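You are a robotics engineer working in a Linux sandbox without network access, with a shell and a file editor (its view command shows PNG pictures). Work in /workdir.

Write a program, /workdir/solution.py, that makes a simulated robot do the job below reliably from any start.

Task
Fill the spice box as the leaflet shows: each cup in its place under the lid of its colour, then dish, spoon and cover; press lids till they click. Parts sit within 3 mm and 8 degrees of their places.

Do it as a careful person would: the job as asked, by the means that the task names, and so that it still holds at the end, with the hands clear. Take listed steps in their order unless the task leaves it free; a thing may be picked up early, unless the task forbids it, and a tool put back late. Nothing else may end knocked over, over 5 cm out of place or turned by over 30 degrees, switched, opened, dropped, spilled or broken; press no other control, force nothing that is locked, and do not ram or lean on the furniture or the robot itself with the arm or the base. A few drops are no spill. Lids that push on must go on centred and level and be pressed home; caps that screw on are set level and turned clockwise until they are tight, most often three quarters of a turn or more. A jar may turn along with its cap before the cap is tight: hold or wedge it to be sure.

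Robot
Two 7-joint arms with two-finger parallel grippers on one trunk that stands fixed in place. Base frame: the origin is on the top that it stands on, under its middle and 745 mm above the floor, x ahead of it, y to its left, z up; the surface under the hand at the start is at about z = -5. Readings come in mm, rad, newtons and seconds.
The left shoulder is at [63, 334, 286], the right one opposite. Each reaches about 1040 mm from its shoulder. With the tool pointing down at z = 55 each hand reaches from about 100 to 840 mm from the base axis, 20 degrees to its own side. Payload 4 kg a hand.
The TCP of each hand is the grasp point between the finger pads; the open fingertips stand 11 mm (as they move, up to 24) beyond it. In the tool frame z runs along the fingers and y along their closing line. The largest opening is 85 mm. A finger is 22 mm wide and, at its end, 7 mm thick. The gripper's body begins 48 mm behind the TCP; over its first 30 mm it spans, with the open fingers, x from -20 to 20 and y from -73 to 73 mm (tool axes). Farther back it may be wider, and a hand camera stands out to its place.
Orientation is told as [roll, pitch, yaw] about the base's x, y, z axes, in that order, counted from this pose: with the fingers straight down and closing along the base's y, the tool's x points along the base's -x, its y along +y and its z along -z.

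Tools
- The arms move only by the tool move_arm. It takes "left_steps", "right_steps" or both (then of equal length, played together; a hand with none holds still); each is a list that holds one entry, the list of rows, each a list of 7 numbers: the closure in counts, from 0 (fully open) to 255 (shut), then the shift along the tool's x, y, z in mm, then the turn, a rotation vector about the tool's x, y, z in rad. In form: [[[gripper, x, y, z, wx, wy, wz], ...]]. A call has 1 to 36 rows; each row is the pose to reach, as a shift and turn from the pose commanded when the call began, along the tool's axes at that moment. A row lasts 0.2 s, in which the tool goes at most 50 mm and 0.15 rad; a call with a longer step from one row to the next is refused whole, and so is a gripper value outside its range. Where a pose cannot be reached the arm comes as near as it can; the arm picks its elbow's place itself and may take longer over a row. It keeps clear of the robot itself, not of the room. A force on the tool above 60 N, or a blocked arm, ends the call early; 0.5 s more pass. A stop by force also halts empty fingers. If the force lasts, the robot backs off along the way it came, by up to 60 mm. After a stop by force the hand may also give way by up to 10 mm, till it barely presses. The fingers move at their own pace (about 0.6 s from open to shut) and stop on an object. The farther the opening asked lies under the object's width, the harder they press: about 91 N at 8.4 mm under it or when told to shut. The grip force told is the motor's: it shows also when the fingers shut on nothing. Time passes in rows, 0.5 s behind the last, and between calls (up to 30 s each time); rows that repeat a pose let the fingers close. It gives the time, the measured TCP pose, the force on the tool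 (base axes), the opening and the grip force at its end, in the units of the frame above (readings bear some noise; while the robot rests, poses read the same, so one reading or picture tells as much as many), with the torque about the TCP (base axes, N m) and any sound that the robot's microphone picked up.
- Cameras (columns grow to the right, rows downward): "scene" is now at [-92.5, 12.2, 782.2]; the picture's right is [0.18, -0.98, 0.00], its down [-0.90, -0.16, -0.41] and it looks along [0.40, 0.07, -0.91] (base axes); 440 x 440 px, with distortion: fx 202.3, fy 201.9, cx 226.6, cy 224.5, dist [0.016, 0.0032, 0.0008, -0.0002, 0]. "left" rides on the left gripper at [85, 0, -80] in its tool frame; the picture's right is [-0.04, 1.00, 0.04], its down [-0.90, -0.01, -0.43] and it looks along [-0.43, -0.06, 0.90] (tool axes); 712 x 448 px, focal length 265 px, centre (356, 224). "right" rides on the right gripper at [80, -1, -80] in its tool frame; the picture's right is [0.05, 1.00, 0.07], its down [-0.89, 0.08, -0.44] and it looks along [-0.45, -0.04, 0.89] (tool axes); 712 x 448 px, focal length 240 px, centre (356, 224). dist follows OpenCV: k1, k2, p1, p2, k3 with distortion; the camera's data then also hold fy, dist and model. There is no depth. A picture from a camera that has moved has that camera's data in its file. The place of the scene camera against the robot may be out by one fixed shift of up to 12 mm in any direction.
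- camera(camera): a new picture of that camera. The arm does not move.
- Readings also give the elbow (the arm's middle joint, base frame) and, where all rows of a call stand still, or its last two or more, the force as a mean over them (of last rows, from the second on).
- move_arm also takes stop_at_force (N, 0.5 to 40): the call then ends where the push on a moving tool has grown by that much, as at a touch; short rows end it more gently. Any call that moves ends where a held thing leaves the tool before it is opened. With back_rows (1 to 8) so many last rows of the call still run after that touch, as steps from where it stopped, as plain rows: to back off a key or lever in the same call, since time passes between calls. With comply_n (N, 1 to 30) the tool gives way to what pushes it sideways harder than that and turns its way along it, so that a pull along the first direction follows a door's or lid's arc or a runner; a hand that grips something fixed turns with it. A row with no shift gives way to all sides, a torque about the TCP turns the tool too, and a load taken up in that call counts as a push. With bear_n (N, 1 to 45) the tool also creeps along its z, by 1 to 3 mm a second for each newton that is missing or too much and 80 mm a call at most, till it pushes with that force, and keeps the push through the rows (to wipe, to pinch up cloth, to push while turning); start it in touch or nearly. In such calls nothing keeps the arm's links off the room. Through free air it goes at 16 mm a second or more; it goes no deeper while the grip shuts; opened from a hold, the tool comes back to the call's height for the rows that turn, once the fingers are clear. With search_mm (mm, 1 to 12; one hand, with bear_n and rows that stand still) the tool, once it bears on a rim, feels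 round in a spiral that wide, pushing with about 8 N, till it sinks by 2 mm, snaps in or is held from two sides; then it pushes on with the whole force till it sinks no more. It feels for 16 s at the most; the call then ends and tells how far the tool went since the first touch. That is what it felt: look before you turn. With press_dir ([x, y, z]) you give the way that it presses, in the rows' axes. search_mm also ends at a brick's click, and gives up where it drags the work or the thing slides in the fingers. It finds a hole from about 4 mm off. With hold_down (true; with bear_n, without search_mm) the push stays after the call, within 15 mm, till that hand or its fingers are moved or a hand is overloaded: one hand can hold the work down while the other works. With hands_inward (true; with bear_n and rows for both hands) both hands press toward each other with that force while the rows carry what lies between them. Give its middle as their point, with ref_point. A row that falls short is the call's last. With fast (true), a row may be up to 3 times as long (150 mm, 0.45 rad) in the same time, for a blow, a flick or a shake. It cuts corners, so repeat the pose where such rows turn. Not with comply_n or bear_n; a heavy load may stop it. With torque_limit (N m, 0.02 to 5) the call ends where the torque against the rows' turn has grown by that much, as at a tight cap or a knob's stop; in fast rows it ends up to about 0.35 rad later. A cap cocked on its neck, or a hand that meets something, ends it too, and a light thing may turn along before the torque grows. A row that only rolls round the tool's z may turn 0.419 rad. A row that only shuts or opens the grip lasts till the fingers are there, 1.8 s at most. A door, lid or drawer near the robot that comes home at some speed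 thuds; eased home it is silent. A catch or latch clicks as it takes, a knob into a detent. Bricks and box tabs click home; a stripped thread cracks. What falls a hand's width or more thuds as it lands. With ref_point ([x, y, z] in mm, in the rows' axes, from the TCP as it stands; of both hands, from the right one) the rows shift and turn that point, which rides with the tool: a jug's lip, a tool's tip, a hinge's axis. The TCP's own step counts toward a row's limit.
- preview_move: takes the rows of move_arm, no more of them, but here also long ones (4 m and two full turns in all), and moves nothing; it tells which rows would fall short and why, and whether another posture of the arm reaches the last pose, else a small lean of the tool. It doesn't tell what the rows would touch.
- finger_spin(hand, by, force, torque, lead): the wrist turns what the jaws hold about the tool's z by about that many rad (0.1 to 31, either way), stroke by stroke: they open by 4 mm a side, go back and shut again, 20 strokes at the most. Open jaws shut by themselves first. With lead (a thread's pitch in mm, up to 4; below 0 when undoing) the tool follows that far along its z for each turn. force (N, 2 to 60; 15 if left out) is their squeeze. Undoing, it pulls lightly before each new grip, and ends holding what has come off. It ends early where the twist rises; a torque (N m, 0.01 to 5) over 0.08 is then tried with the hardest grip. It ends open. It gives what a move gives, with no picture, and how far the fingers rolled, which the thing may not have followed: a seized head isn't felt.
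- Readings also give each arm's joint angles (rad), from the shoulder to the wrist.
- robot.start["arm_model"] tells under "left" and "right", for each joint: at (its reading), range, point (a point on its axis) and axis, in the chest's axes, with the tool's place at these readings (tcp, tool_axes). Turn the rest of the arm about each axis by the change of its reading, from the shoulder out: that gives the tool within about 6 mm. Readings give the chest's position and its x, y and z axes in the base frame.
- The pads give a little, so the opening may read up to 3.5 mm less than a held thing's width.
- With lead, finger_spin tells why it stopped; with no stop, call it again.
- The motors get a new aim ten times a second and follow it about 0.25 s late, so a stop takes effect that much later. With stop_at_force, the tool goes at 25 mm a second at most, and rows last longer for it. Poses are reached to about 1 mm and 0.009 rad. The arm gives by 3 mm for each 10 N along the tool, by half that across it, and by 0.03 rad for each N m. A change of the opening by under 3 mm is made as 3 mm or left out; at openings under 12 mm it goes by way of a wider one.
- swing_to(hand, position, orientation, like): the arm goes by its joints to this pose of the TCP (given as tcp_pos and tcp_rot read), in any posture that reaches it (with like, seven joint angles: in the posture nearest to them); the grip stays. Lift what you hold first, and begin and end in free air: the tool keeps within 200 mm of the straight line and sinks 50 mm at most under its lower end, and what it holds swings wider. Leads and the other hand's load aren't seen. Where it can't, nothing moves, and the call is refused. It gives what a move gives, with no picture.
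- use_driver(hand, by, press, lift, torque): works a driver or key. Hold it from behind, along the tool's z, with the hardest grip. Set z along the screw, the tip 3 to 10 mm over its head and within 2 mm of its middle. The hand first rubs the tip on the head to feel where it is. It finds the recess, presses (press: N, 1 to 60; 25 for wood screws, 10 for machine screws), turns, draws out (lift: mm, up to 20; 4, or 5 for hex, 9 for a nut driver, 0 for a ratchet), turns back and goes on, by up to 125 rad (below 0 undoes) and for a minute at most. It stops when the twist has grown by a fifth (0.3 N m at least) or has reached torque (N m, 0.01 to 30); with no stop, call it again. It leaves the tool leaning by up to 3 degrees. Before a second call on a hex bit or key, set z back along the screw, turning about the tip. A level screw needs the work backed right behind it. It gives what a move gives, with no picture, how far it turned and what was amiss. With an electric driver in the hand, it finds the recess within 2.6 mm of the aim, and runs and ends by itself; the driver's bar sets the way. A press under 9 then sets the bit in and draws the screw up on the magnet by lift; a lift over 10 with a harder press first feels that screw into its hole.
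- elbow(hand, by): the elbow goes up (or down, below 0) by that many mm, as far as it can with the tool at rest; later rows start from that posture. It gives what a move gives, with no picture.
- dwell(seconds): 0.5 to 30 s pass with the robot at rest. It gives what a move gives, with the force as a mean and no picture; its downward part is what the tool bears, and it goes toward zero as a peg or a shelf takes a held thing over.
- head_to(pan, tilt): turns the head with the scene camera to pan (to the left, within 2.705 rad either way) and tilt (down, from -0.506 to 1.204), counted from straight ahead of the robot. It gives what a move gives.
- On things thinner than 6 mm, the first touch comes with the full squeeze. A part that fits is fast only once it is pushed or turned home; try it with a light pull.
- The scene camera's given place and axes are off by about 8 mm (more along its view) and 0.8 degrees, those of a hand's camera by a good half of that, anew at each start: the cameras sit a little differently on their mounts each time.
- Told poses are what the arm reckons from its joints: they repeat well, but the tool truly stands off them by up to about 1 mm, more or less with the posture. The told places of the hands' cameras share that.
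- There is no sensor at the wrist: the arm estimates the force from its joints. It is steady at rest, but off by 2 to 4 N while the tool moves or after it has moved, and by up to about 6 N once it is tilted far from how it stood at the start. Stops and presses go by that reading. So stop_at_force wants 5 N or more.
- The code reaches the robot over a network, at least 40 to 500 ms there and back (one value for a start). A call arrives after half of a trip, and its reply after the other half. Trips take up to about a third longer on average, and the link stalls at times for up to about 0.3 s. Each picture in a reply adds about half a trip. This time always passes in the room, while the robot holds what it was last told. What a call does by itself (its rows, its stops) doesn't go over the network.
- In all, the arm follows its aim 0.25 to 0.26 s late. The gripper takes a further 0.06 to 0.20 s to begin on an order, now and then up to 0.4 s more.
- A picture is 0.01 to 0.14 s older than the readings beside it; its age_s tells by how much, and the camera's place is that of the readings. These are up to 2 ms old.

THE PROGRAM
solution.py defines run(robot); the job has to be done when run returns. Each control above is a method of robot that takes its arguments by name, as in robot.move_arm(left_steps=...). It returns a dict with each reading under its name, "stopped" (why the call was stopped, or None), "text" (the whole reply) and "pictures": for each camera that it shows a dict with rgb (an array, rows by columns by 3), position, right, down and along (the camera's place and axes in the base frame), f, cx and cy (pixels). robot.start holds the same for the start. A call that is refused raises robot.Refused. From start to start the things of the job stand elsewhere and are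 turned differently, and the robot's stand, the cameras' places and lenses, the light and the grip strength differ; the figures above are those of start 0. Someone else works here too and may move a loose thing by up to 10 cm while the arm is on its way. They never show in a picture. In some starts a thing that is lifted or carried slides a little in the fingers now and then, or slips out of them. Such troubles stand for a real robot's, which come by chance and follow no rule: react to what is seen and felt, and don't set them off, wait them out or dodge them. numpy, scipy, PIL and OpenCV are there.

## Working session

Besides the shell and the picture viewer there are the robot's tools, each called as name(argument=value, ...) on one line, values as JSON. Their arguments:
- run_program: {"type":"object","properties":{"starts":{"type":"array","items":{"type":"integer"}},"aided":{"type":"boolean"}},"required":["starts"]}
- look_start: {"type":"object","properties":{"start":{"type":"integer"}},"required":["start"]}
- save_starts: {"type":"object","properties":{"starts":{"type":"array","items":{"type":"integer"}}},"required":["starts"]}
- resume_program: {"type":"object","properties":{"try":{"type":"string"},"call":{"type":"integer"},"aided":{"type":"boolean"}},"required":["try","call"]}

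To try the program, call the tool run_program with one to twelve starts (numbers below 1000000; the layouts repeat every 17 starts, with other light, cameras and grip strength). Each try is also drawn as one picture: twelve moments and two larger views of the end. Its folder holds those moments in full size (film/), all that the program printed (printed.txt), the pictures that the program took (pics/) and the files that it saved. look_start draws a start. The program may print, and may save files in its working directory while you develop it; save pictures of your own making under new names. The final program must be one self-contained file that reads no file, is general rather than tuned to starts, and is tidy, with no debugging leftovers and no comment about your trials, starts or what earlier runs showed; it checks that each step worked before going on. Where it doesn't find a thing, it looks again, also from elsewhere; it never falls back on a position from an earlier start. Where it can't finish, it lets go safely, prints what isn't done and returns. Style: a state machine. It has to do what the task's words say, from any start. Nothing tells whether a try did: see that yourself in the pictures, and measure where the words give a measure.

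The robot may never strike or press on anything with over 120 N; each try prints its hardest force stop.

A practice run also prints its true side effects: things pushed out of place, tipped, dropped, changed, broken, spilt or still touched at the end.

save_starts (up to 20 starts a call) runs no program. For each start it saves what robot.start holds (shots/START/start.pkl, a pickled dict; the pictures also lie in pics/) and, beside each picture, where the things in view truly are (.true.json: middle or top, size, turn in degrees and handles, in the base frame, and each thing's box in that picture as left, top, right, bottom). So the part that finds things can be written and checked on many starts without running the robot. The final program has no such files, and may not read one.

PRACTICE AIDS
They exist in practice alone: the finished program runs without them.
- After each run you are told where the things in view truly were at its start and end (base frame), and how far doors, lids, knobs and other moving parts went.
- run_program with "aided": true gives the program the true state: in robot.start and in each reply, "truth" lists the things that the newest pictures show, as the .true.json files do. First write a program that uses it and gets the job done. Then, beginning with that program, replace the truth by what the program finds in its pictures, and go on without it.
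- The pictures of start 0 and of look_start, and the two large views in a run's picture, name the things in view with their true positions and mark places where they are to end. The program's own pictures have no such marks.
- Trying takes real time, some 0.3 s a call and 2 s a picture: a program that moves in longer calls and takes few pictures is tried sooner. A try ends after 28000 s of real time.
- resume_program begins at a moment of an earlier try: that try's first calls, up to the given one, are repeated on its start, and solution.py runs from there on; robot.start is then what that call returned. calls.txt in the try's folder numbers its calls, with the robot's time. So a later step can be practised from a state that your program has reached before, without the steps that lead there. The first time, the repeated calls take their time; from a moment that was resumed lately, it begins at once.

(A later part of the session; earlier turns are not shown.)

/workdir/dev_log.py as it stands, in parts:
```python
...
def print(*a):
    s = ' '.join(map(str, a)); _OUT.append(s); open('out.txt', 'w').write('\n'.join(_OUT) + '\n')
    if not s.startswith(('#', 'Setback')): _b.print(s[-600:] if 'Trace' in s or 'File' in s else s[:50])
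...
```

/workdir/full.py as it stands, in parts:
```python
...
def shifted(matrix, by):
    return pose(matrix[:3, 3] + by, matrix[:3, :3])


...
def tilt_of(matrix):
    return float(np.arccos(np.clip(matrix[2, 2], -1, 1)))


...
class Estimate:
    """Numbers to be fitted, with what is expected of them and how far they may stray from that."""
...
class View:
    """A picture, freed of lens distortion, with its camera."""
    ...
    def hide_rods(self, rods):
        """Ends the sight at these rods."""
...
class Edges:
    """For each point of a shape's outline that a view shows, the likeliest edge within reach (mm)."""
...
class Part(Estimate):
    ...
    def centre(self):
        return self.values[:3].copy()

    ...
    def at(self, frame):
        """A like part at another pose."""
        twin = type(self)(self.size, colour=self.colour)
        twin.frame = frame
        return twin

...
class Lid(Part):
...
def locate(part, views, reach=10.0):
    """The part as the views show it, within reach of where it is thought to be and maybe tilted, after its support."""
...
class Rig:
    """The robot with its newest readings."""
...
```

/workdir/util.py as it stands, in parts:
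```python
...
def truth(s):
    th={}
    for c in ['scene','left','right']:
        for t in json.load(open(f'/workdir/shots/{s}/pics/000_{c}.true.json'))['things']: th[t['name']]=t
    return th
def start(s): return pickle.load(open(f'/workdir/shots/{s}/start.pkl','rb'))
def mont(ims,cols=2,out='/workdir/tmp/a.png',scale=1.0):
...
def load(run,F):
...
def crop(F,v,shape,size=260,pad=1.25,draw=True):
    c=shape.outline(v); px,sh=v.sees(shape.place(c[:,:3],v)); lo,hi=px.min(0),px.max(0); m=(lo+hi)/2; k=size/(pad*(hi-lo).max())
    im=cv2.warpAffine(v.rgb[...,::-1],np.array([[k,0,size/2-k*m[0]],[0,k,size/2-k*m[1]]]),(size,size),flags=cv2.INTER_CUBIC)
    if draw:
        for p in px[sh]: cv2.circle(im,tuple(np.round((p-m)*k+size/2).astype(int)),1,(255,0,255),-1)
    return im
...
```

View /workdir/runs/044_start200003/film.png

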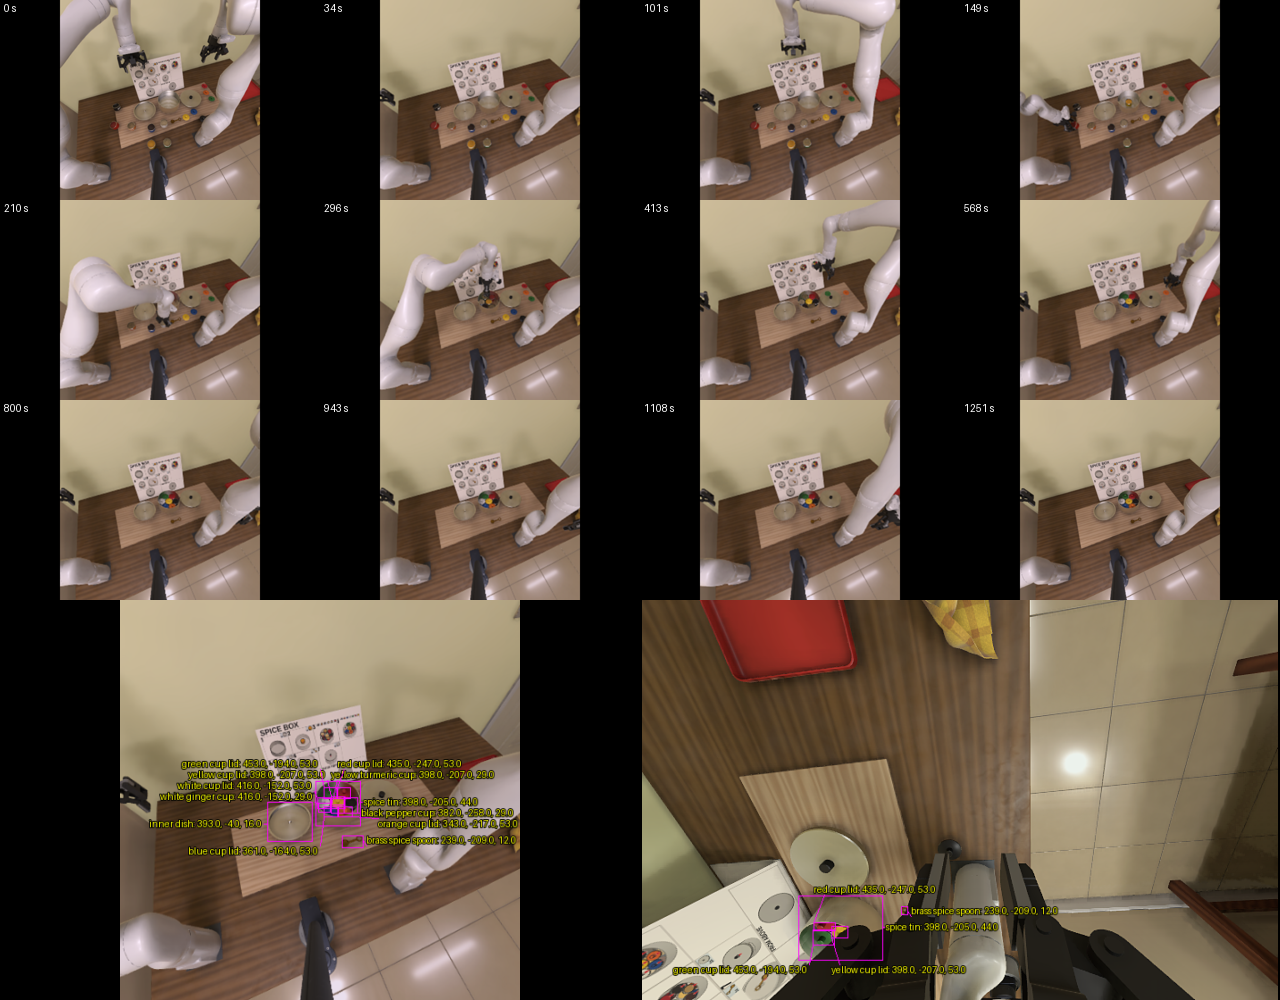

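View /workdir/tmp/a.png

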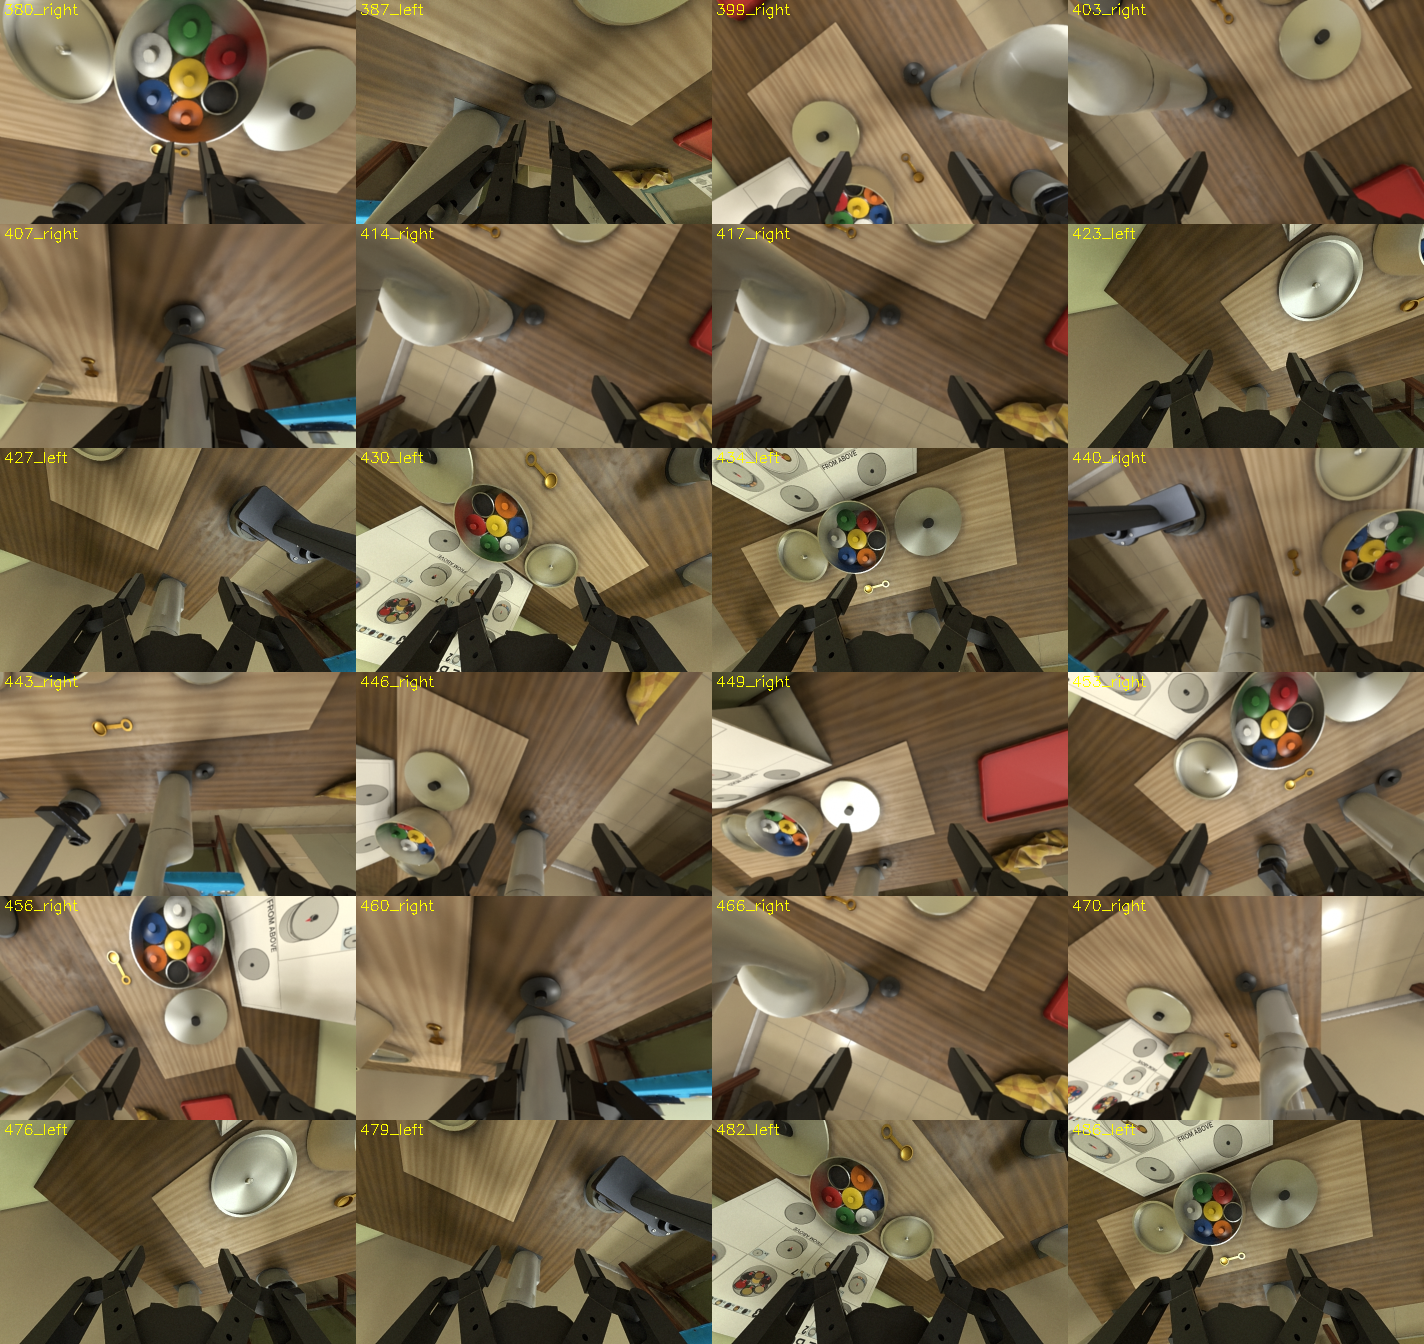

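```bash
cd /workdir && grep -n "def search_widely" solution.py; sed -n '/def search_widely/,$p' solution.py
```

```text
2073:    def search_widely(self):
    def search_widely(self):
        """Looks for the missing parts all over the bench, then along its ends; less strictly after each failure."""
        views = []
        for spots, region in ((SURVEY_SPOTS, SURVEY_REGION), (OUTER_SPOTS, OUTER_REGION)):
            views += self.tour(spots)
            self.bench.take_stock(views, self.bench.plan_of(*region), True)
            if not self.sought():
                return self.choose
        self.not_found = set(self.bench.missing())
        self.bench.mirages.clear()
        self.bench.lenience += 0.15
        self.setbacks += 3
        raise Setback(f"not to be seen: {', '.join(self.bench.missing())}")

    # -------- moving one part

    def cup_leeway(self, step):
        """How far a cup may stand off its place before a step: little before the dish, or if another won't go in."""
        if step[0].endswith("cup"):
            return NUDGE_LIMIT if self.setbacks > 3 else PLACE_LIMIT
        return NUDGE_LIMIT if step == ["dish"] else np.inf

    def choose(self):
        """Plans the next transfer of the first step that is not done."""
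        bench, self.transfer = self.bench, None
        if not bench.undone() or self.setbacks > MOST_SETBACKS:
            return self.withdraw
        if not bench.bearings:
            return self.read_leaflet if bench.leaflet else self.survey
        if bench.box_lost:
            return self.search_box
        if self.sought():
            return self.search
        step = bench.undone()[0]
        if step == ["dish"] and not self.cups_measured:
            return self.measure_cups
        for top in sorted(bench.cup_tops(), key=lambda top: -np.linalg.norm(bench.cup_error(top))):
            if np.linalg.norm(bench.cup_error(top)) > self.cup_leeway(step) and self.nudges[top.name] < MOST_NUDGES:
                self.nudges[top.name] += 1
                self.transfer = self.planner.nudge(top)
                if self.transfer:
                    return self.nudge
        for plan, name in itertools.product((self.planner.plan, self.planner.make_room), step):
            self.transfer = plan(bench.parts[name]) if name in bench.parts else None
            if self.transfer:
                return self.approach
        self.not_found -= set(step)
        for name in set(step) & set(bench.parts):
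            bench.doubt(name)
        raise Setback(f"no hand can get at the {step[0]}")

    def hover(self):
        arm, pick = self.arm, self.transfer.pick
        arm.opening = self.transfer.grip.opening
        if not self.pilot.travel(arm, backed_off(pick, HOVER), [pick]):
            self.planner.failed.append(pick)
            raise Setback(f"the {arm.side} arm finds no way to the {self.part.name}")

    def gripping_pose(self):
        """The planned pick, moved along with the part to where that was seen last."""
        grip = self.transfer.grip
        return aligned(self.transfer.pick @ inverse(grip.taking), self.part) @ grip.taking

    def approach(self):
        """Goes over the part and looks whether it is still there, with room for the hand."""
        arm, part, before = self.arm, self.part, self.part.frame
        self.hover()
        if not self.bench.confirm(part, self.bench.note(arm.look())):
            self.bench.doubt(part.name)
            raise Setback(f"the {part.name} is no longer where it was")
        room = self.pilot.margin(arm, [backed_off(self.gripping_pose(), 3)], arm.hand_beads(arm.opening),
                                 self.pilot.solids(arm, [part.name]))
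        change = max(np.linalg.norm(part.centre - before[:3, 3]), 40 * angle_between(before, aligned(before, part)))
        if change > 6 + min(1.5 * self.setbacks, 8) or room < -0.5:
            raise Setback(f"the {part.name} lies a little differently")
        return self.grasp

    def feel_to(self, goal, step, leeway):
        """Moves slowly till the hand is there or touches something; tells whether it came within leeway of the goal.

        The force reading wavers, so an early touch is felt for a second time.
        """
        way = unit(goal[:3, 3] - self.arm.aim[:3, 3])
        for _ in range(2):
            self.arm.go(goal, step, stop_at_force=TOUCH_FORCE)
            if (goal[:3, 3] - self.arm.pose[:3, 3]) @ way <= leeway:
                return True
        return False

    def is_holding(self):
        width = self.transfer.grip.width
        return max(width - 4, 2.5) < self.arm.read("width") < width + 2.5

    def take_hold(self):
        """Lowers the fingers round the grip, shuts them and checks the width."""
        arm, part, grip = self.arm, self.part, self.transfer.grip
        tool = self.gripping_pose()
        near = backed_off(tool, 20)
        came_near = arm.follow(straight(arm.aim, near, 16) + [near])
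        arm.trim()
        if not (came_near and self.feel_to(backed_off(tool, -grip.sink), 2.5, 1.5 * grip.sink + 2.5)):
            raise Setback(f"the fingers met something on their way to the {part.name}")
        arm.set_opening(0)
        if not self.is_holding():
            raise Setback(f"the fingers shut to {arm.read('width')} mm on the {part.name}")

    def let_go(self):
        """Opens the fingers and draws them up."""
        arm = self.arm
        arm.set_opening(self.transfer.grip.release)
        clear, away = (backed_off(arm.aim, height) for height in (14, 75))
        arm.follow(straight(arm.aim, clear, 7)[:-1] + straight(clear, away, 22) + [away])

    def grasp(self):
        """Takes the part and lifts it a little."""
        arm, part = self.arm, self.part
        self.bench.forget(part.name)
        self.planner.failed.append(self.transfer.pick)
        self.take_hold()
        self.planner.failed.pop()
        self.hold, self.tries = Hold(part, self.transfer.grip), 0
        arm.load = part.at(self.hold.frame).beads()
        if not arm.go(backed_off(arm.aim, 15), 8):
            raise Setback(f"the {part.name} did not come up: {self.rig.readings['stopped']}")
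        return self.carry

    def carry(self):
        """Brings the part over where it is to go."""
        arm, put = self.arm, self.transfer.put
        if not self.pilot.travel(arm, self.planner.overlook(put, self.part.at(put @ self.hold.frame)), [put]):
            self.planner.failed.append(put)
            raise Setback(f"the {arm.side} arm finds no way with the {self.part.name}")
        return self.sight

    def sight(self):
        """Sees how the part sits in the fingers, and where the box stands."""
        arm, part, hold = self.arm, self.part, self.hold
        view = self.bench.note(arm.look())
        if not self.is_holding() or (fit_hold(hold, view) < LEAST_HOLD_SUPPORT and self.transfer.fitting):
            raise Setback(f"the {part.name} is not seen in the fingers")
        arm.load = part.at(hold.frame).beads()
        view.hide_solid(apply(view.tool, arm.load[:, :3]))
        if self.transfer.fitting and not self.bench.confirm_box(view):
            self.bench.find_box([view])
            raise Setback("the box is no longer where it was")
        if hold.has_slid:
            raise Setback(f"the {part.name} has slid in the fingers")
        return self.line_up

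    def line_up(self):
        """Lowers the part to just over where it is to rest, keeping off the tin's wall."""
        arm, part, bench, fitting = self.arm, self.part, self.bench, self.transfer.fitting
        planned = self.transfer.put @ inverse(self.transfer.grip.tool)
        goal = part.at(bench.aim_for(part) if fitting else planned)
        self.seat = aligned(planned, goal) @ inverse(self.hold.frame)
        self.drop = self.transfer.drop and self.transfer.drop - self.hold.values[1]
        entry = shifted(self.seat, UP * (part.DIP * part.scale + 5))
        inward = (bench.tin.centre - goal.centre) * [0.1, 0.1, 0] * fitting
        over = shifted(entry, inward + UP * max(0.0, arm.aim[2, 3] - entry[2, 3]))
        if not arm.follow(through([arm.aim, over, shifted(entry, inward), entry], 14) + [entry]):
            raise Setback(f"the {part.name} was stopped over its place: {self.rig.readings['stopped']}")
        arm.trim()
        return self.press if fitting and part.CLICKS else self.set_down

    def set_down(self):
        """Lowers the part till it rests; where the fingers have no room beside a cup, till they are over the rims."""
        past = -self.drop if self.drop else 2.5
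        if not self.feel_to(shifted(self.seat, -UP * past), 2.2, max(past, 0) + 6) and self.is_holding():
            self.planner.failed.append(self.transfer.put)
            raise Setback(f"the {self.part.name} met something over its place")
        return self.ease_off if self.transfer.grip.sink else self.release

    def ease_off(self):
        """Takes the fingertips off what lies under a flat part, so that they don't drag it as they open."""
        arm = self.arm
        arm.go(shifted(arm.aim, UP * (arm.pose[2, 3] - arm.aim[2, 3] + 1)), 3)
        return self.release

    def press(self):
        """Sets a lid on and pushes, harder step by step and against the arm's sideways give, till it clicks."""
        arm, unloaded = self.arm, self.arm.read("ft_force")[2]
        self.rig.sounds = ""
        if not self.feel_to(shifted(self.seat, -UP * 2), 2.2, self.part.DIP * self.part.scale + 4):
            raise Setback(f"the {self.part.name} met something over its place")
        start, touch, depth, give = arm.aim, arm.pose[:3, 3], 0.0, np.zeros(3)
        while not self.rig.heard_click() and arm.read("ft_force")[2] - unloaded < PRESS_FORCE and depth < 28:
            depth += 2.5
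            arm.follow([shifted(start, -(UP + give) * (depth - lag)) for lag in (1.2, 0, 0)])
            give += (arm.pose[:3, 3] - touch) * [1, 1, 0] / depth
        arm.go(shifted(start, UP * (arm.pose[2, 3] - start[2, 3])), 5)
        if not self.rig.heard_click():
            raise Setback(f"the {self.part.name} does not click")
        return self.release

    def release(self):
        """Leaves the part where it rests."""
        arm, part = self.arm, self.part
        part.frame, part.views = shifted(arm.pose @ self.hold.frame, -UP * self.drop), []
        self.bench.parts[part.name] = part
        self.hold, arm.load = None, arm.load[:0]
        self.let_go()
        if self.transfer.fitting:
            return self.inspect
        if tilt_of(part.frame) > 0.2:
            self.bench.forget(part.name)
        self.setbacks += 1
        return self.choose

    def inspect(self):
        """Looks whether the part sits in its place."""
        bench, part = self.bench, self.part
        view = bench.note(self.arm.look())
        if part.RADIUS < Tin.INNER:
            bench.confirm_box(view)
        part.frame = levelled(part.frame, bench.place_of(part)[2, 3])
        seen = refit_level(part, [view])
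        if not part.CLICKS and not (seen and bench.in_place(part, 6 if isinstance(part, Cup) else PLACE_LIMIT)):
            bench.forget(part.name)
            raise Setback(f"the {part.name} is not seen in its place")
        bench.fitted.append(part.name)
        self.setbacks, bench.lenience = 0, 0.0
        self.planner.failed.clear()
        return self.choose

    def measure_cups(self):
        """Measures from two sides where the closed cups stand, before the dish hides them."""
        bench, errors = self.bench, {}
        for view in self.look_round(bench.tin.centre, 190):
            if not bench.confirm_box(view):
                raise Setback("the box is no longer where it was")
            for lid in bench.cup_tops():
                if refit_level(lid, [view]):
                    errors.setdefault(lid, []).append(bench.cup_error(lid))
        for lid, seen in errors.items():
            lid.frame = shifted(lid.frame, np.mean(seen, axis=0) - bench.cup_error(lid))
        bench.follow_ring()
        self.cups_measured = True
        return self.choose

    def nudge(self):
        """Slides a cup that stands off its place into it."""
        bench, top = self.bench, self.part
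        self.cups_measured = False
        self.hover()
        if not bench.confirm_box(bench.note(self.arm.look())):
            raise Setback("the box is no longer where it was")
        self.take_hold()
        self.feel_to(shifted(self.arm.aim, -bench.cup_error(top)), 1, np.inf)
        top.frame = shifted(top.frame, -bench.cup_error(top))
        self.let_go()
        bench.confirm_box(bench.note(self.arm.look()))
        return self.choose

    # -------- trouble and the end

    def lose_hold(self):
        self.bench.last_seen[self.part.name] = (self.arm.pose @ self.hold.frame)[:3, 3]
        self.hold, self.arm.load = None, self.arm.load[:0]

    def recover(self):
        """Finds out whether the hand still holds its part, and backs off."""
        if self.bench is None:
            return self.prepare
        if self.transfer:
            self.rig.call("dwell", seconds=0.5)
            if self.hold and not self.is_holding():
                self.lose_hold()
            if not self.hold:
                self.arm.set_opening(max(self.arm.opening, self.arm.read("width") + 6 * (self.arm.opening == 0)))
        for arm in self.rig.arms:
            self.pilot.rise(arm)
        return self.rethink if self.hold else self.choose

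    def rethink(self):
        """A part that is still held gets two more tries at its place; then it is put aside for a new grip."""
        self.tries += 1
        self.hold = Hold(self.part, self.hold.as_grip())
        held = {(self.arm, self.hold.grip): [Stance(0.0, self.arm.aim)]}
        again = self.tries < 3 and self.transfer.fitting and not self.bench.box_lost
        onward = (again and self.planner.to_place(self.part, held)) or self.planner.to_free_spot(self.part, held)
        if not onward or self.tries > MOST_TRIES:
            return self.lay_down
        self.transfer = onward
        return self.carry

    def lay_down(self):
        """Lowers what is held till it rests, and lets go."""
        lowest = carried(self.arm.aim, self.arm.load)[:, 2].min()
        self.feel_to(shifted(self.arm.aim, UP * (self.bench.board.values[2] - BOARD_THICK - 3 - lowest)), 3, 14)
        self.lose_hold()
        self.let_go()
        return self.choose

    def withdraw(self):
        """Takes the hands away."""
        for arm in self.rig.arms:
            self.pilot.rise(arm)
            self.pilot.park(arm)
        return self.report

    def report(self):
        undone = sum(self.bench.undone(), []) if self.bench else ["all parts"]
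        print(f"Not fitted: {', '.join(undone)}." if undone else "The spice box is filled and closed.")


def run(robot):
    Job(robot).run()
```

```bash
cd /workdir && sed -n '/^def best_views/,/^def gauge_tin/p' solution.py; sed -n '/    def aim_for/,/    def move_box/p' solution.py; sed -n '/    def links/,/    def hand_beads/p' solution.py; sed -n '/    def look(self, picture=None):/,+9p' solution.py
```

```text
def best_views(part, views, count=4, least_share=0.55):
    """The views that show most of the part from nearest by."""
    rated = []
    for view in views:
        share = view.sees(part.place(part.outline(view)[:, :3]), part)[1].mean()
        sight = view.eye - part.centre
        if share >= least_share and sight[2] > 0.45 * np.linalg.norm(sight):
            rated.append((sight @ sight / sight[2] / share, view))
    return [view for _, view in sorted(rated, key=lambda pair: pair[0])[:count]]


def agreement(part, view, shifts):
    """How well a view's grain runs along a part's outline, for each of these shifts of the part."""
    curve = part.outline(view)[::2]
    points = part.place(curve[:, :3])
    pixels, shown = view.sees(points, part)
    angles = 2 * np.arctan2(*(view.project(part.place(curve[:, :3] + 0.2 * curve[:, 3:6])) - pixels)[shown].T[::-1])
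    seen = sample(view.grain, view.project(points[shown] + shifts[:, None]))
    return -np.sum(seen[..., 0] * np.cos(angles) + seen[..., 1] * np.sin(angles), axis=1) / len(curve)


def tilted(tilts, count):
    """Axes that are tilted by these angles toward so many sides."""
    return [turn(tilt * heading(k * 2 * np.pi / count)) for tilt in tilts for k in range(count)]


def best_shifts(guesses, views, reach, count):
    """The likeliest of these guesses at a part, each shifted within reach to where the views agree with it most."""
    shifts = np.array(list(itertools.product(np.linspace(-reach, reach, 9), repeat=3)))
    scores = np.array([sum(agreement(guess, view, shifts) for view in views) for guess in guesses])
    return [guesses[i].at(shifted(guesses[i].frame, shifts[scores[i].argmax()]))
            for i in np.argsort(-scores.max(axis=1))[:count]]


def locate(part, views, reach=10.0):
    """The part as the views show it, within reach of where it is thought to be and maybe tilted, after its support."""
    leaning = [part.at(pose(part.centre, tilt @ part.axes)) for tilt in tilted([0.26], 8)]
    trials = best_shifts([part], views, reach, 1) + best_shifts(leaning, views, reach, 1)
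    quality, found = best_fit(trials, views, (4, 3, 2, 1.4, 1))
    found.views = views
    return quality, found


def locate_fallen(part, views):
    """The likeliest ways in which a part may lie round its centre, each also end over end, after their support."""
    guesses = [part.at(pose(part.centre + axes[:, 2] * part.FOOT / 2, axes)) for axes in tilted(part.FALLS, 16)]
    trials = best_shifts(guesses, views, 16, 4)
    for trial in trials:
        fit([(trial, view) for view in views], (6, 5, 4, 3, 2))
    return [locate(way, views, 2.0) for trial in trials for way in (trial.at(trial.frame), trial.end_over_end())]


def colour_spots(colour, tones, views, whites, plan):
    """The points of a level grid at which the views show a patch of a colour, about as large as a lid; best first."""
    cell, total, count = np.linalg.norm(plan[0, 1] - plan[0, 0]), 0.0, 1.0
    for view in views:
        pixels, shown = view.sees(plan)
        gaps = tone_gaps(sample(view.smooth, pixels) / whites[view.mount], tones)
        likeness = np.exp(-(gaps[..., colour] / 0.25) ** 2) * (gaps.argmin(axis=2) == colour)
        inner, outer = (cv2.GaussianBlur(likeness, (0, 0), size / cell) for size in (12, 36))
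        total, count = total + np.maximum(inner - 1.3 * outer, 0) * shown, count + shown
    score = total / count
    peaks = (score == maximum_filter(score, int(40 / cell))) & (score > 0.03)
    return plan[peaks][np.argsort(-score[peaks])]


def refit_level(part, views):
    """Refits where a part stands that is known to stand level at its height; tells whether the views bear it out.

    If it isn't seen there it may have been pushed aside, which takes a clearer sighting.
    """
    for reach, strictness in ((0, 0.8), (14, 1.2)):
        shifts = level_grid(pose(), *[np.arange(-reach, reach + 1, 2)] * 2).reshape(-1, 3)
        trial = part.at(shifted(part.frame, shifts[np.argmax(sum(agreement(part, view, shifts) for view in views))]))
        trial.spread[2:5] = 0
        fit([(trial, view) for view in views], (3, 2, 1.4, 1, 1))
        if support(trial, views, 0.4) >= strictness * part.LEAST_SUPPORT:
            part.frame = trial.frame
            return True
    return False


def fit_hold(hold, view):
    """Fits how a part sits in the fingers, as tipped or far off only if that fits clearly better; gives the support."""
    reaches, untipped = (4, 3, 2, 1.4, 1, 0.7), Hold(hold.part, hold.grip)
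    untipped.spread[2] = 0
    quality, best = best_fit([untipped], [view], reaches)
    slides = itertools.product((-6, 0, 6), (0, 5), (-0.3, -0.15, 0, 0.15, 0.3)) if quality < 0.5 else [(0, 0, 0)]
    slid_quality, slid = best_fit([Hold(hold.part, hold.grip, slide) for slide in slides], [view], reaches)
    if slid_quality > quality + 0.08:
        quality, best = slid_quality, slid
    if quality >= LEAST_HOLD_SUPPORT:
        hold.values[:] = best.values
    return quality


def gauge_tin(board, size, views):
    def aim_for(self, part):
        """Its place; for a cup, moved a little to where the wall and the other cups leave it most room."""
        place = self.place_of(part)
        if not isinstance(part, Cup):
            return place
        shifts = level_grid(pose(), *[np.linspace(-1.2, 1.2, 13)] * 2).reshape(-1, 3)
        others = [self.parts[f"{c} cup"].centre if f"{c} cup" in self.fitted else self.slot(c)
                  for c in COLOURS if c != part.colour]
        spans = np.linalg.norm((place[:3, 3] + shifts[:, None] - [self.tin.centre, *others])[..., :2], axis=2)
        room = np.minimum((Tin.INNER - Cup.RADIUS) * part.scale - spans[:, 0],
                          spans[:, 1:].min(axis=1) - 2 * Cup.RADIUS * part.scale)
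        return shifted(place, shifts[np.argmax(room - 0.3 * np.linalg.norm(shifts, axis=1))])

    def in_place(self, part, limit=PLACE_LIMIT):
        place = self.place_of(part)
        askew = tilt_of(part.frame) if part.ROUND else angle_between(part.frame, place)
        return np.linalg.norm(part.centre - place[:3, 3]) < limit and askew < TURN_LIMIT

    def note(self, view):
        """Tells a view which parts stand in it."""
        view.screens = {name: part.solids()[0] for name, part in self.parts.items()}
        return view

    def forget(self, name):
        self.last_seen[name] = self.parts.pop(name).centre

    def doubt(self, name):
        """Gives up a sighting. That of a toppled part may have been false, so the like of it counts less from now."""
        if self.parts[name].is_toppled:
            self.mirages.append(self.parts.pop(name))
        else:
            self.forget(name)

    def tones(self, part, patch, view):
        """The colours that a view shows on a patch of a part, as shares of the paper's white."""
        return view.colours(part.place(patch[:, :3]), part) / self.whites[view.mount]

    def looks(self, part):
        """The colour that a part's views show on each kind of its surfaces."""
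        seen = {}
        for view in part.views:
            for surface, patch in part.patches(part.local(view.eye)).items():
                seen.setdefault(surface, []).extend(self.tones(part, patch, view))
        return {surface: np.median(tones, axis=0) for surface, tones in seen.items() if len(tones) > 15}

    def colour_gaps(self, part):
        """How far the part's looks lie from each colour that its kind comes in."""
        gaps = [tone_gaps(tone, self.palette[surface]) for surface, tone in self.looks(part).items()]
        return np.mean(gaps, axis=0) if gaps else np.full(len(part.COLOURS), 0.3 * (part.COLOURS == COLOURS))

    def learn_colours(self):
        """Moves the palette half way to how the known parts look; later sightings are judged more strictly."""
        for part in self.parts.values():
            for surface, tone in self.looks(part).items():
                known = self.palette[surface][COLOURS.index(part.colour)]
                known += (tone - known) / 2
        self.lenience = 0.0

    def credit(self, part, quality):
        """What a sighting is worth: nothing unless it is clear, rests on something, and isn't that of a known part."""
        solids = self.solids(bounded=False) + TRUNK
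        core = beads(part.place(circle(0.6 * part.RADIUS, -part.FOOT / 2, 8)[:, :3]), 0)
        gap = clearance(part.beads(), solids) + 1
        rivals = [known for known in self.parts.values() if abs(known.RADIUS - part.RADIUS) < 5
                  and np.linalg.norm(known.centre - part.centre) < part.RADIUS / 2]
        second = sorted(support(part, [view]) for view in part.views)[-2:][0]
        real = (min(quality, 1.3 * second) >= part.LEAST_SUPPORT and clearance(core, solids) > -3 and gap < 10
                and all(type(known) is not type(part) and support(known, part.views) < quality for known in rivals))
        unsteady = np.clip(abs(tilt_of(part.frame) - part.nearest_rest) - 0.3, 0, 0.3)
        doubts = sum(flat_distance(part.middle, old.middle) < 40 and part.frame[:3, 2] @ old.frame[:3, 2] > 0.8
                     for old in self.mirages)
        return real * (quality - 0.02 * max(abs(gap) - 3, 0) - 0.5 * unsteady - 0.15 * doubts)

    def standing(self, kind, views, plan, count):
        """Sightings of parts of a kind that stand on a level grid of points, by their edges."""
        solids, plan = self.solids(bounded=False) + TRUNK, plan + UP * kind.FOOT * self.tin.scale
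        hints = [kind(self.size, point, yaw)
                 for _, point, yaw in sightings(kind(self.size), plan_grains(views, plan), plan, 60)
                 if clearance(beads([point - UP * (kind.FOOT - 7)], 0), solids) > -1]
        return [locate(hint, shown) for hint in hints[:count] if (shown := best_views(hint, views))]

    def spots(self, colour, views, plan):
        """Where something of a colour seems to lie on a level grid of points, other than the known things."""
        solids = self.solids(bounded=False) + TRUNK
        points = colour_spots(colour, self.palette["lid"], views, self.whites, plan[::2, ::2] + UP * 20)
        return [point for point in points if clearance(beads([point], 0), solids) > 0][:3 + min(len(self.mirages), 4)]

    def fallen(self, kind, colour, views, plan):
        """Sightings of a part of a kind, however it lies on a level grid of points, by its colour."""
        hints = [kind(self.size, point) for point in (self.spots(colour, views, plan) if kind.FALLS else ())]
        return [seen for hint in hints if (shown := best_views(hint, views, 3, 0.4))
                for seen in locate_fallen(hint, shown)]

    def sifted(self, seen):
        """The best of the sightings at each place, after its credit."""
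        found, credited = [], [(self.credit(part, quality), part) for quality, part in seen]
        for credit, part in sorted(credited, key=lambda pair: -pair[0]):
            if credit > 0 and all(flat_distance(part.middle, other.middle) > 30 for _, other in found):
                found.append((credit, part))
        return found

    def name_them(self, found, wanted):
        """Takes on those of the found parts that look like the wanted colours (indices) of their kind."""
        gaps = np.array([self.colour_gaps(part) for _, part in found])
        credits = [[credit + self.lenience - 0.15] for credit, _ in found]
        worth = (credits - 3 * gaps + 2 * gaps.min(axis=1, keepdims=True))[:, wanted]
        for row, column in zip(*linear_sum_assignment(np.maximum(worth, 0), maximize=True)):
            if worth[row, column] > 0:
                part = found[row][1]
                part.colour = part.COLOURS[wanted[column]]
                self.parts[part.name] = part
                self.settle(part)

    def plan_of(self, xs, ys, level=-BOARD_THICK / 2):
        """A level grid over a region of the board's frame."""
        return level_grid(self.board.frame, np.arange(*xs, 2), np.arange(*ys, 2), level)

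    def take_stock(self, views, plan, after_fall=False):
        """Looks for the missing parts on a level grid of points."""
        for kind, spare in ((Cover, 3), (Dish, 3), (Spoon, 4), (Cup, 3), (Lid, 3), (Cup, 14), (Lid, 14)):
            wanted = [i for i, c in enumerate(kind.COLOURS) if kind(self.size, colour=c).name not in self.parts]
            seen = self.standing(kind, [self.note(view) for view in views], plan, spare + len(wanted)) if wanted else []
            for colour in wanted if after_fall and spare < 10 else ():
                seen += self.fallen(kind, colour, views, plan)
            if found := self.sifted(seen):
                self.name_them(found, wanted)

    def mouth_likeness(self, cup, view):
        """How much more the end that is taken for a cup's mouth looks like steel and spice than like its paint."""
        own, likeness = COLOURS.index(cup.colour), 0.0
        for surface, patch in cup.mouth(cup.local(view.eye)):
            tones = self.tones(cup, patch, view)
            if len(tones) > 5:
                gaps = {kind: tone_gaps(tones, known) for kind, known in self.palette.items()}
                paints = np.minimum(gaps["lid"], gaps["wall"])
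                bare = paints[:, COLOURS.index("white")] if surface == "steel" else gaps[surface][:, own]
                likeness += np.mean(paints[:, own] - bare)
        return likeness

    def confirm(self, part, view):
        """Refits a loose part with a new view; tells whether that shows it about where it was thought to be."""
        quality, trial = locate(part, [view], 6.0)
        gaps, leeway = self.colour_gaps(trial), 0.3 if part.is_toppled else 0.15
        if quality < part.LEAST_SUPPORT or gaps[part.COLOURS.index(part.colour)] > gaps.min() + leeway:
            return False
        sight, shift = unit(trial.centre - view.eye), trial.centre - part.centre
        moved = np.linalg.norm(np.cross(shift, sight)) > (5 if part.is_toppled else 3)
        part.views = [view] + ([] if moved else best_views(part, part.views, 3))
        part.frame = shifted(trial.frame, -sight * (sight @ shift) * part.is_toppled)
        fit([(part, seen) for seen in part.views], (3, 2, 1.4, 1))
        self.settle(part)
        if isinstance(part, Cup):
            reverse = part.end_over_end()
            if self.mouth_likeness(reverse, view) > self.mouth_likeness(part, view) + 0.1:
                part.frame = reverse.frame
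        return True

    def settle(self, part):
        """Refits a part as resting on the board or the top; one that is tipped is only kept from sinking into them."""
        sight = part.centre - np.mean([view.eye for view in part.views], axis=0)
        while clearance(part.beads(), self.ground()) < -3:
            part.frame = shifted(part.frame, sight / sight[2])
        tilt, axes = part.nearest_rest, part.frame[:3, :3]
        axes = turn_between(axes[:, 2], heading(bearing(axes[:, 2])) * np.sin(tilt) + UP * np.cos(tilt)) @ axes
        inset = self.board.inset(part.beads()[:, :3].mean(axis=0))
        rise = part.resting(UP * (self.board.values[2] - BOARD_THICK * (inset < 2)), axes).centre[2] - part.centre[2]
        rested = part.at(pose(part.centre + sight * rise / sight[2], axes))
        rested.spread[2:5] = 0.1, 0, 0
        quality, _ = best_fit([rested], part.views, (4, 3, 2, 1.4, 1))
        if (clearance(rested.beads(), self.solids([part.name], bounded=False)) > -3
                and quality > (0.6 if abs(inset) > 12 else 0.8) * support(part, part.views, 0.1)):
            part.frame = rested.frame

    def move_box(self, shift, angle=0.0):
    def links(self, tool, elbow):
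        wrist = self.wrist(tool)
        return [Rod(self.shoulder, elbow, 66), Rod(elbow, wrist, 54), Rod(wrist, apply(tool, [0, 0, -140]), 48)]

    def rods(self, tool=None):
        """The whole arm as rods: as it stands, or as it would at a pose."""
        tool, elbow = (self.pose, self.read("elbow")) if tool is None else (tool, self.elbow(tool))
        hand = [((0, 42, -90), (0, 42, 0), 32), ((0, -42, -90), (0, -42, 0), 32), ((62, 0, -150), (75, 0, -105), 45)]
        return self.base + self.links(tool, elbow) + [Rod(apply(tool, a), apply(tool, b), r) for a, b, r in hand]

    def hand_beads(self, opening):
    def look(self, picture=None):
        view = View(picture or self.rig.picture(self.side), self.mount, self.pose)
        for points, _ in hand_pieces(self.read("width"), self.camera[:3, 3])[:-3]:
            view.hide_solid(apply(view.tool, points))
        view.hide_rods(TRUNK + self.rods()[:3] + self.rig.other(self).rods())
        return view


class Rig:
    """The robot with its newest readings."""
    def look(self, picture=None):
        view = View(picture or self.picture("scene"), self.head_mount)
        view.hide_rods(TRUNK[:-1] + self.arms[0].rods() + self.arms[1].rods())
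        return view


# ---------------------------------------------------------------- what is known

class Bench:
    """What is known of the room, of the set's parts, and of where the leaflet wants them."""
```

```bash
cd /workdir && sed -n '/^class Arm/,/def read/p' solution.py; grep -n "^TRUNK" -A3 solution.py; sed -n '/^class Rod/,/^class Drum/p' solution.py; cat > u6.py <<'EOF'
from util import *
import full as F, types
from full import *
rig=Rig(types.SimpleNamespace(start=start(200003))); size=Estimate([truth(200003)['spice tin']['size'][0]/162],[0]); ims=[]; V={}
for n in ['399_right','403_right','407_right','414_right','443_right','460_right','470_right','387_left']:
    f=f'runs/044_start200003/pics/{n}'; c=json.load(open(f+'.json')); c['rgb']=cv2.imread(f+'.png')[...,::-1].copy()
    v=View(c,Estimate([0]*6,[1]*6)); v0=View(c,v.mount); v.hide_rods(rig.arms[1].base); V[n]=v0
    lid=Lid(size,(125,-380,8) if n!='387_left' else (186,-410,14),colour='black'); q0,lid=max((locate(lid.at(shifted(lid.frame,(x,y,0))),[v0]) for x in(-15,0,15) for y in(-15,0,15)),key=lambda p:p[0])
    q,l=locate(lid,[v],6.0); print(n,lid.centre.round(),round(np.degrees(tilt_of(lid.frame))),'free',round(q0,2),'masked',round(q,2),'share',round(Edges(lid,v,1).share,2))
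    far=v.sight<np.linalg.norm(lid.centre-v.eye); v.rgb=np.clip(v.rgb*1.6,0,255).astype('u1'); v.rgb[far,0]=np.minimum(v.rgb[far,0].astype(int)+60,255); ims.append(crop(F,v,lid,300,2.5))
mont(ims,4)
EOF
python3 u6.py
```

```text
class Arm:
    """One arm: where it can go, what it reads, and its plain moves."""

    def __init__(self, rig, side):
        self.rig, self.side = rig, side
        model = rig.readings["arm_model"][side]
        joints = np.array(model["point"] + [model["tcp"]]) + rig.readings["chest position"]
        self.shoulder = np.append(joints[0, :2], joints[1, 2])
        self.upper, self.fore, self.hand = np.linalg.norm(np.diff(joints[1::2], axis=0), axis=1)
        self.base = [Rod(self.shoulder * [1, 1, 0], self.shoulder, 50), Rod(self.shoulder - UP * 20, self.shoulder, 68)]
        self.senses = np.sign([model["axis"][0][2], -np.dot(model["axis"][6], self.pose[:3, 2])])
        self.aim = self.pose
        self.opening = FULL_OPENING
        self.mount = Estimate(np.zeros(6), [4, 4, 8, 0.006, 0.006, 0.006])
        self.told_camera = inverse(self.pose) @ View(rig.readings["pictures"][side], self.mount).told
        self.home = self.pose
        self.load = np.zeros((0, 4))

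    def read(self, name):
1077:TRUNK = [Rod((0, 0, -20), (0, 0, 15), 55), Rod((0, 0, 0), (0, 0, 110), 32), Rod((-55, 0, 108), (50, 0, 108), 34),
1078-         Rod((0, 0, 130), (-85, 0, 450), 28), Rod((-85, 0, 450), (-105, 0, 720), 30)]
1079-
1080-
class Rod:
    def __init__(self, a, b, radius):
        self.a, self.b, self.radius = np.asarray(a, float), np.asarray(b, float), radius

    def distance(self, points):
        axis = self.b - self.a
        share = np.clip((points - self.a) @ axis / (axis @ axis), 0, 1)
        return np.linalg.norm(points - self.a - share[..., None] * axis, axis=-1) - self.radius

    def beads(self):
        count = int(np.linalg.norm(self.b - self.a) / self.radius * 1.5) + 2
        return beads(np.linspace(self.a, self.b, count), self.radius)


class Drum:Traceback (most recent call last):
  File "/workdir/u6.py", line 4, in <module>
    rig=Rig(types.SimpleNamespace(start=start(200003))); size=Estimate([truth(200003)['spice tin']['size'][0]/162],[0]); ims=[]; V={}
                                        ~~~~~^^^^^^^^
  File "/workdir/util.py", line 7, in start
    def start(s): return pickle.load(open(f'/workdir/shots/{s}/start.pkl','rb'))
                                     ~~~~^^^^^^^^^^^^^^^^^^^^^^^^^^^^^^^^^^^^^^
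FileNotFoundError: [Errno 2] No such file or directory: '/workdir/shots/200003/start.pkl'
```

View /workdir/tmp/a.png

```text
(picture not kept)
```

save_starts(starts=[200001,200002,200003,200004,200005,200006,200007,200008,200009,200010,200011,200012])

```text
shots/200001: start.pkl, pics/000_scene.true.json, pics/000_right.true.json, pics/000_left.true.json
shots/200002: start.pkl, pics/000_scene.true.json, pics/000_right.true.json, pics/000_left.true.json
shots/200003: start.pkl, pics/000_scene.true.json, pics/000_right.true.json, pics/000_left.true.json
shots/200004: start.pkl, pics/000_scene.true.json, pics/000_right.true.json, pics/000_left.true.json
shots/200005: start.pkl, pics/000_scene.true.json, pics/000_right.true.json, pics/000_left.true.json
shots/200006: start.pkl, pics/000_scene.true.json, pics/000_right.true.json, pics/000_left.true.json
shots/200007: start.pkl, pics/000_scene.true.json, pics/000_right.true.json, pics/000_left.true.json
shots/200008: start.pkl, pics/000_scene.true.json, pics/000_right.true.json, pics/000_left.true.json
shots/200009: start.pkl, pics/000_scene.true.json, pics/000_right.true.json, pics/000_left.true.json
shots/200010: start.pkl, pics/000_scene.true.json, pics/000_right.true.json, pics/000_left.true.json
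shots/200011: start.pkl, pics/000_scene.true.json, pics/000_right.true.json, pics/000_left.true.json
shots/200012: start.pkl, pics/000_scene.true.json, pics/000_right.true.json, pics/000_left.true.json
```

```bash
cd /workdir && python3 u6.py && cp tmp/a.png tmp/lid3.png; sed -n '/^class Part/,/def __init__/p' solution.py
```

```text
399_right [ 117. -409.   21.] 1 free 0.15 masked 0.32 share 1.0
403_right [ 120. -371.   10.] 19 free 0.09 masked 0.11 share 1.0
407_right [ 107. -413.    6.] 6 free 0.28 masked 0.29 share 1.0
414_right [ 121. -370.    4.] 14 free 0.08 masked 0.08 share 0.99
443_right [ 112. -365.   -3.] 7 free 0.11 masked 0.11 share 1.0
460_right [ 106. -412.    4.] 7 free 0.27 masked 0.26 share 1.0
470_right [ 113. -411.    1.] 5 free 0.24 masked 0.25 share 1.0
387_left [ 184. -411.    8.] 10 free 0.49 masked 0.49 share 1.0
class Part(Estimate):
    """A part of the set: x, y, z of the middle of its widest circle, and its turn since its frame was last set.

    RADIUS is that circle's, FOOT and TOP are how far the part reaches below and above it.
    DIP is how far it sinks, on being fitted, past the first rim that it could meet.
    DRUMS are the cylinders that it is made of: radius, lower end, upper end and, if hollow, inner radius.
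    RESTS are the tilts at which it rests on a level surface, FALLS those at which it is looked for after a fall.
    TILTS are those at which it can be let go when it is being righted: it then falls upright, or part of the way.
    """
    RADIUS = FOOT = TOP = DIP = 0.0
    SPREAD = (10, 10, 5, 0.15, 0.15, 0)
    DRUMS = FALLS = TILTS = ()
    RESTS = (0.0,)
    LEAST_SUPPORT = 0.3
    ROUND, CLICKS = True, False
    COLOURS = (None,)

    def __init__(self, size, place=(0, 0, 0), yaw=0.0, colour=None):
```

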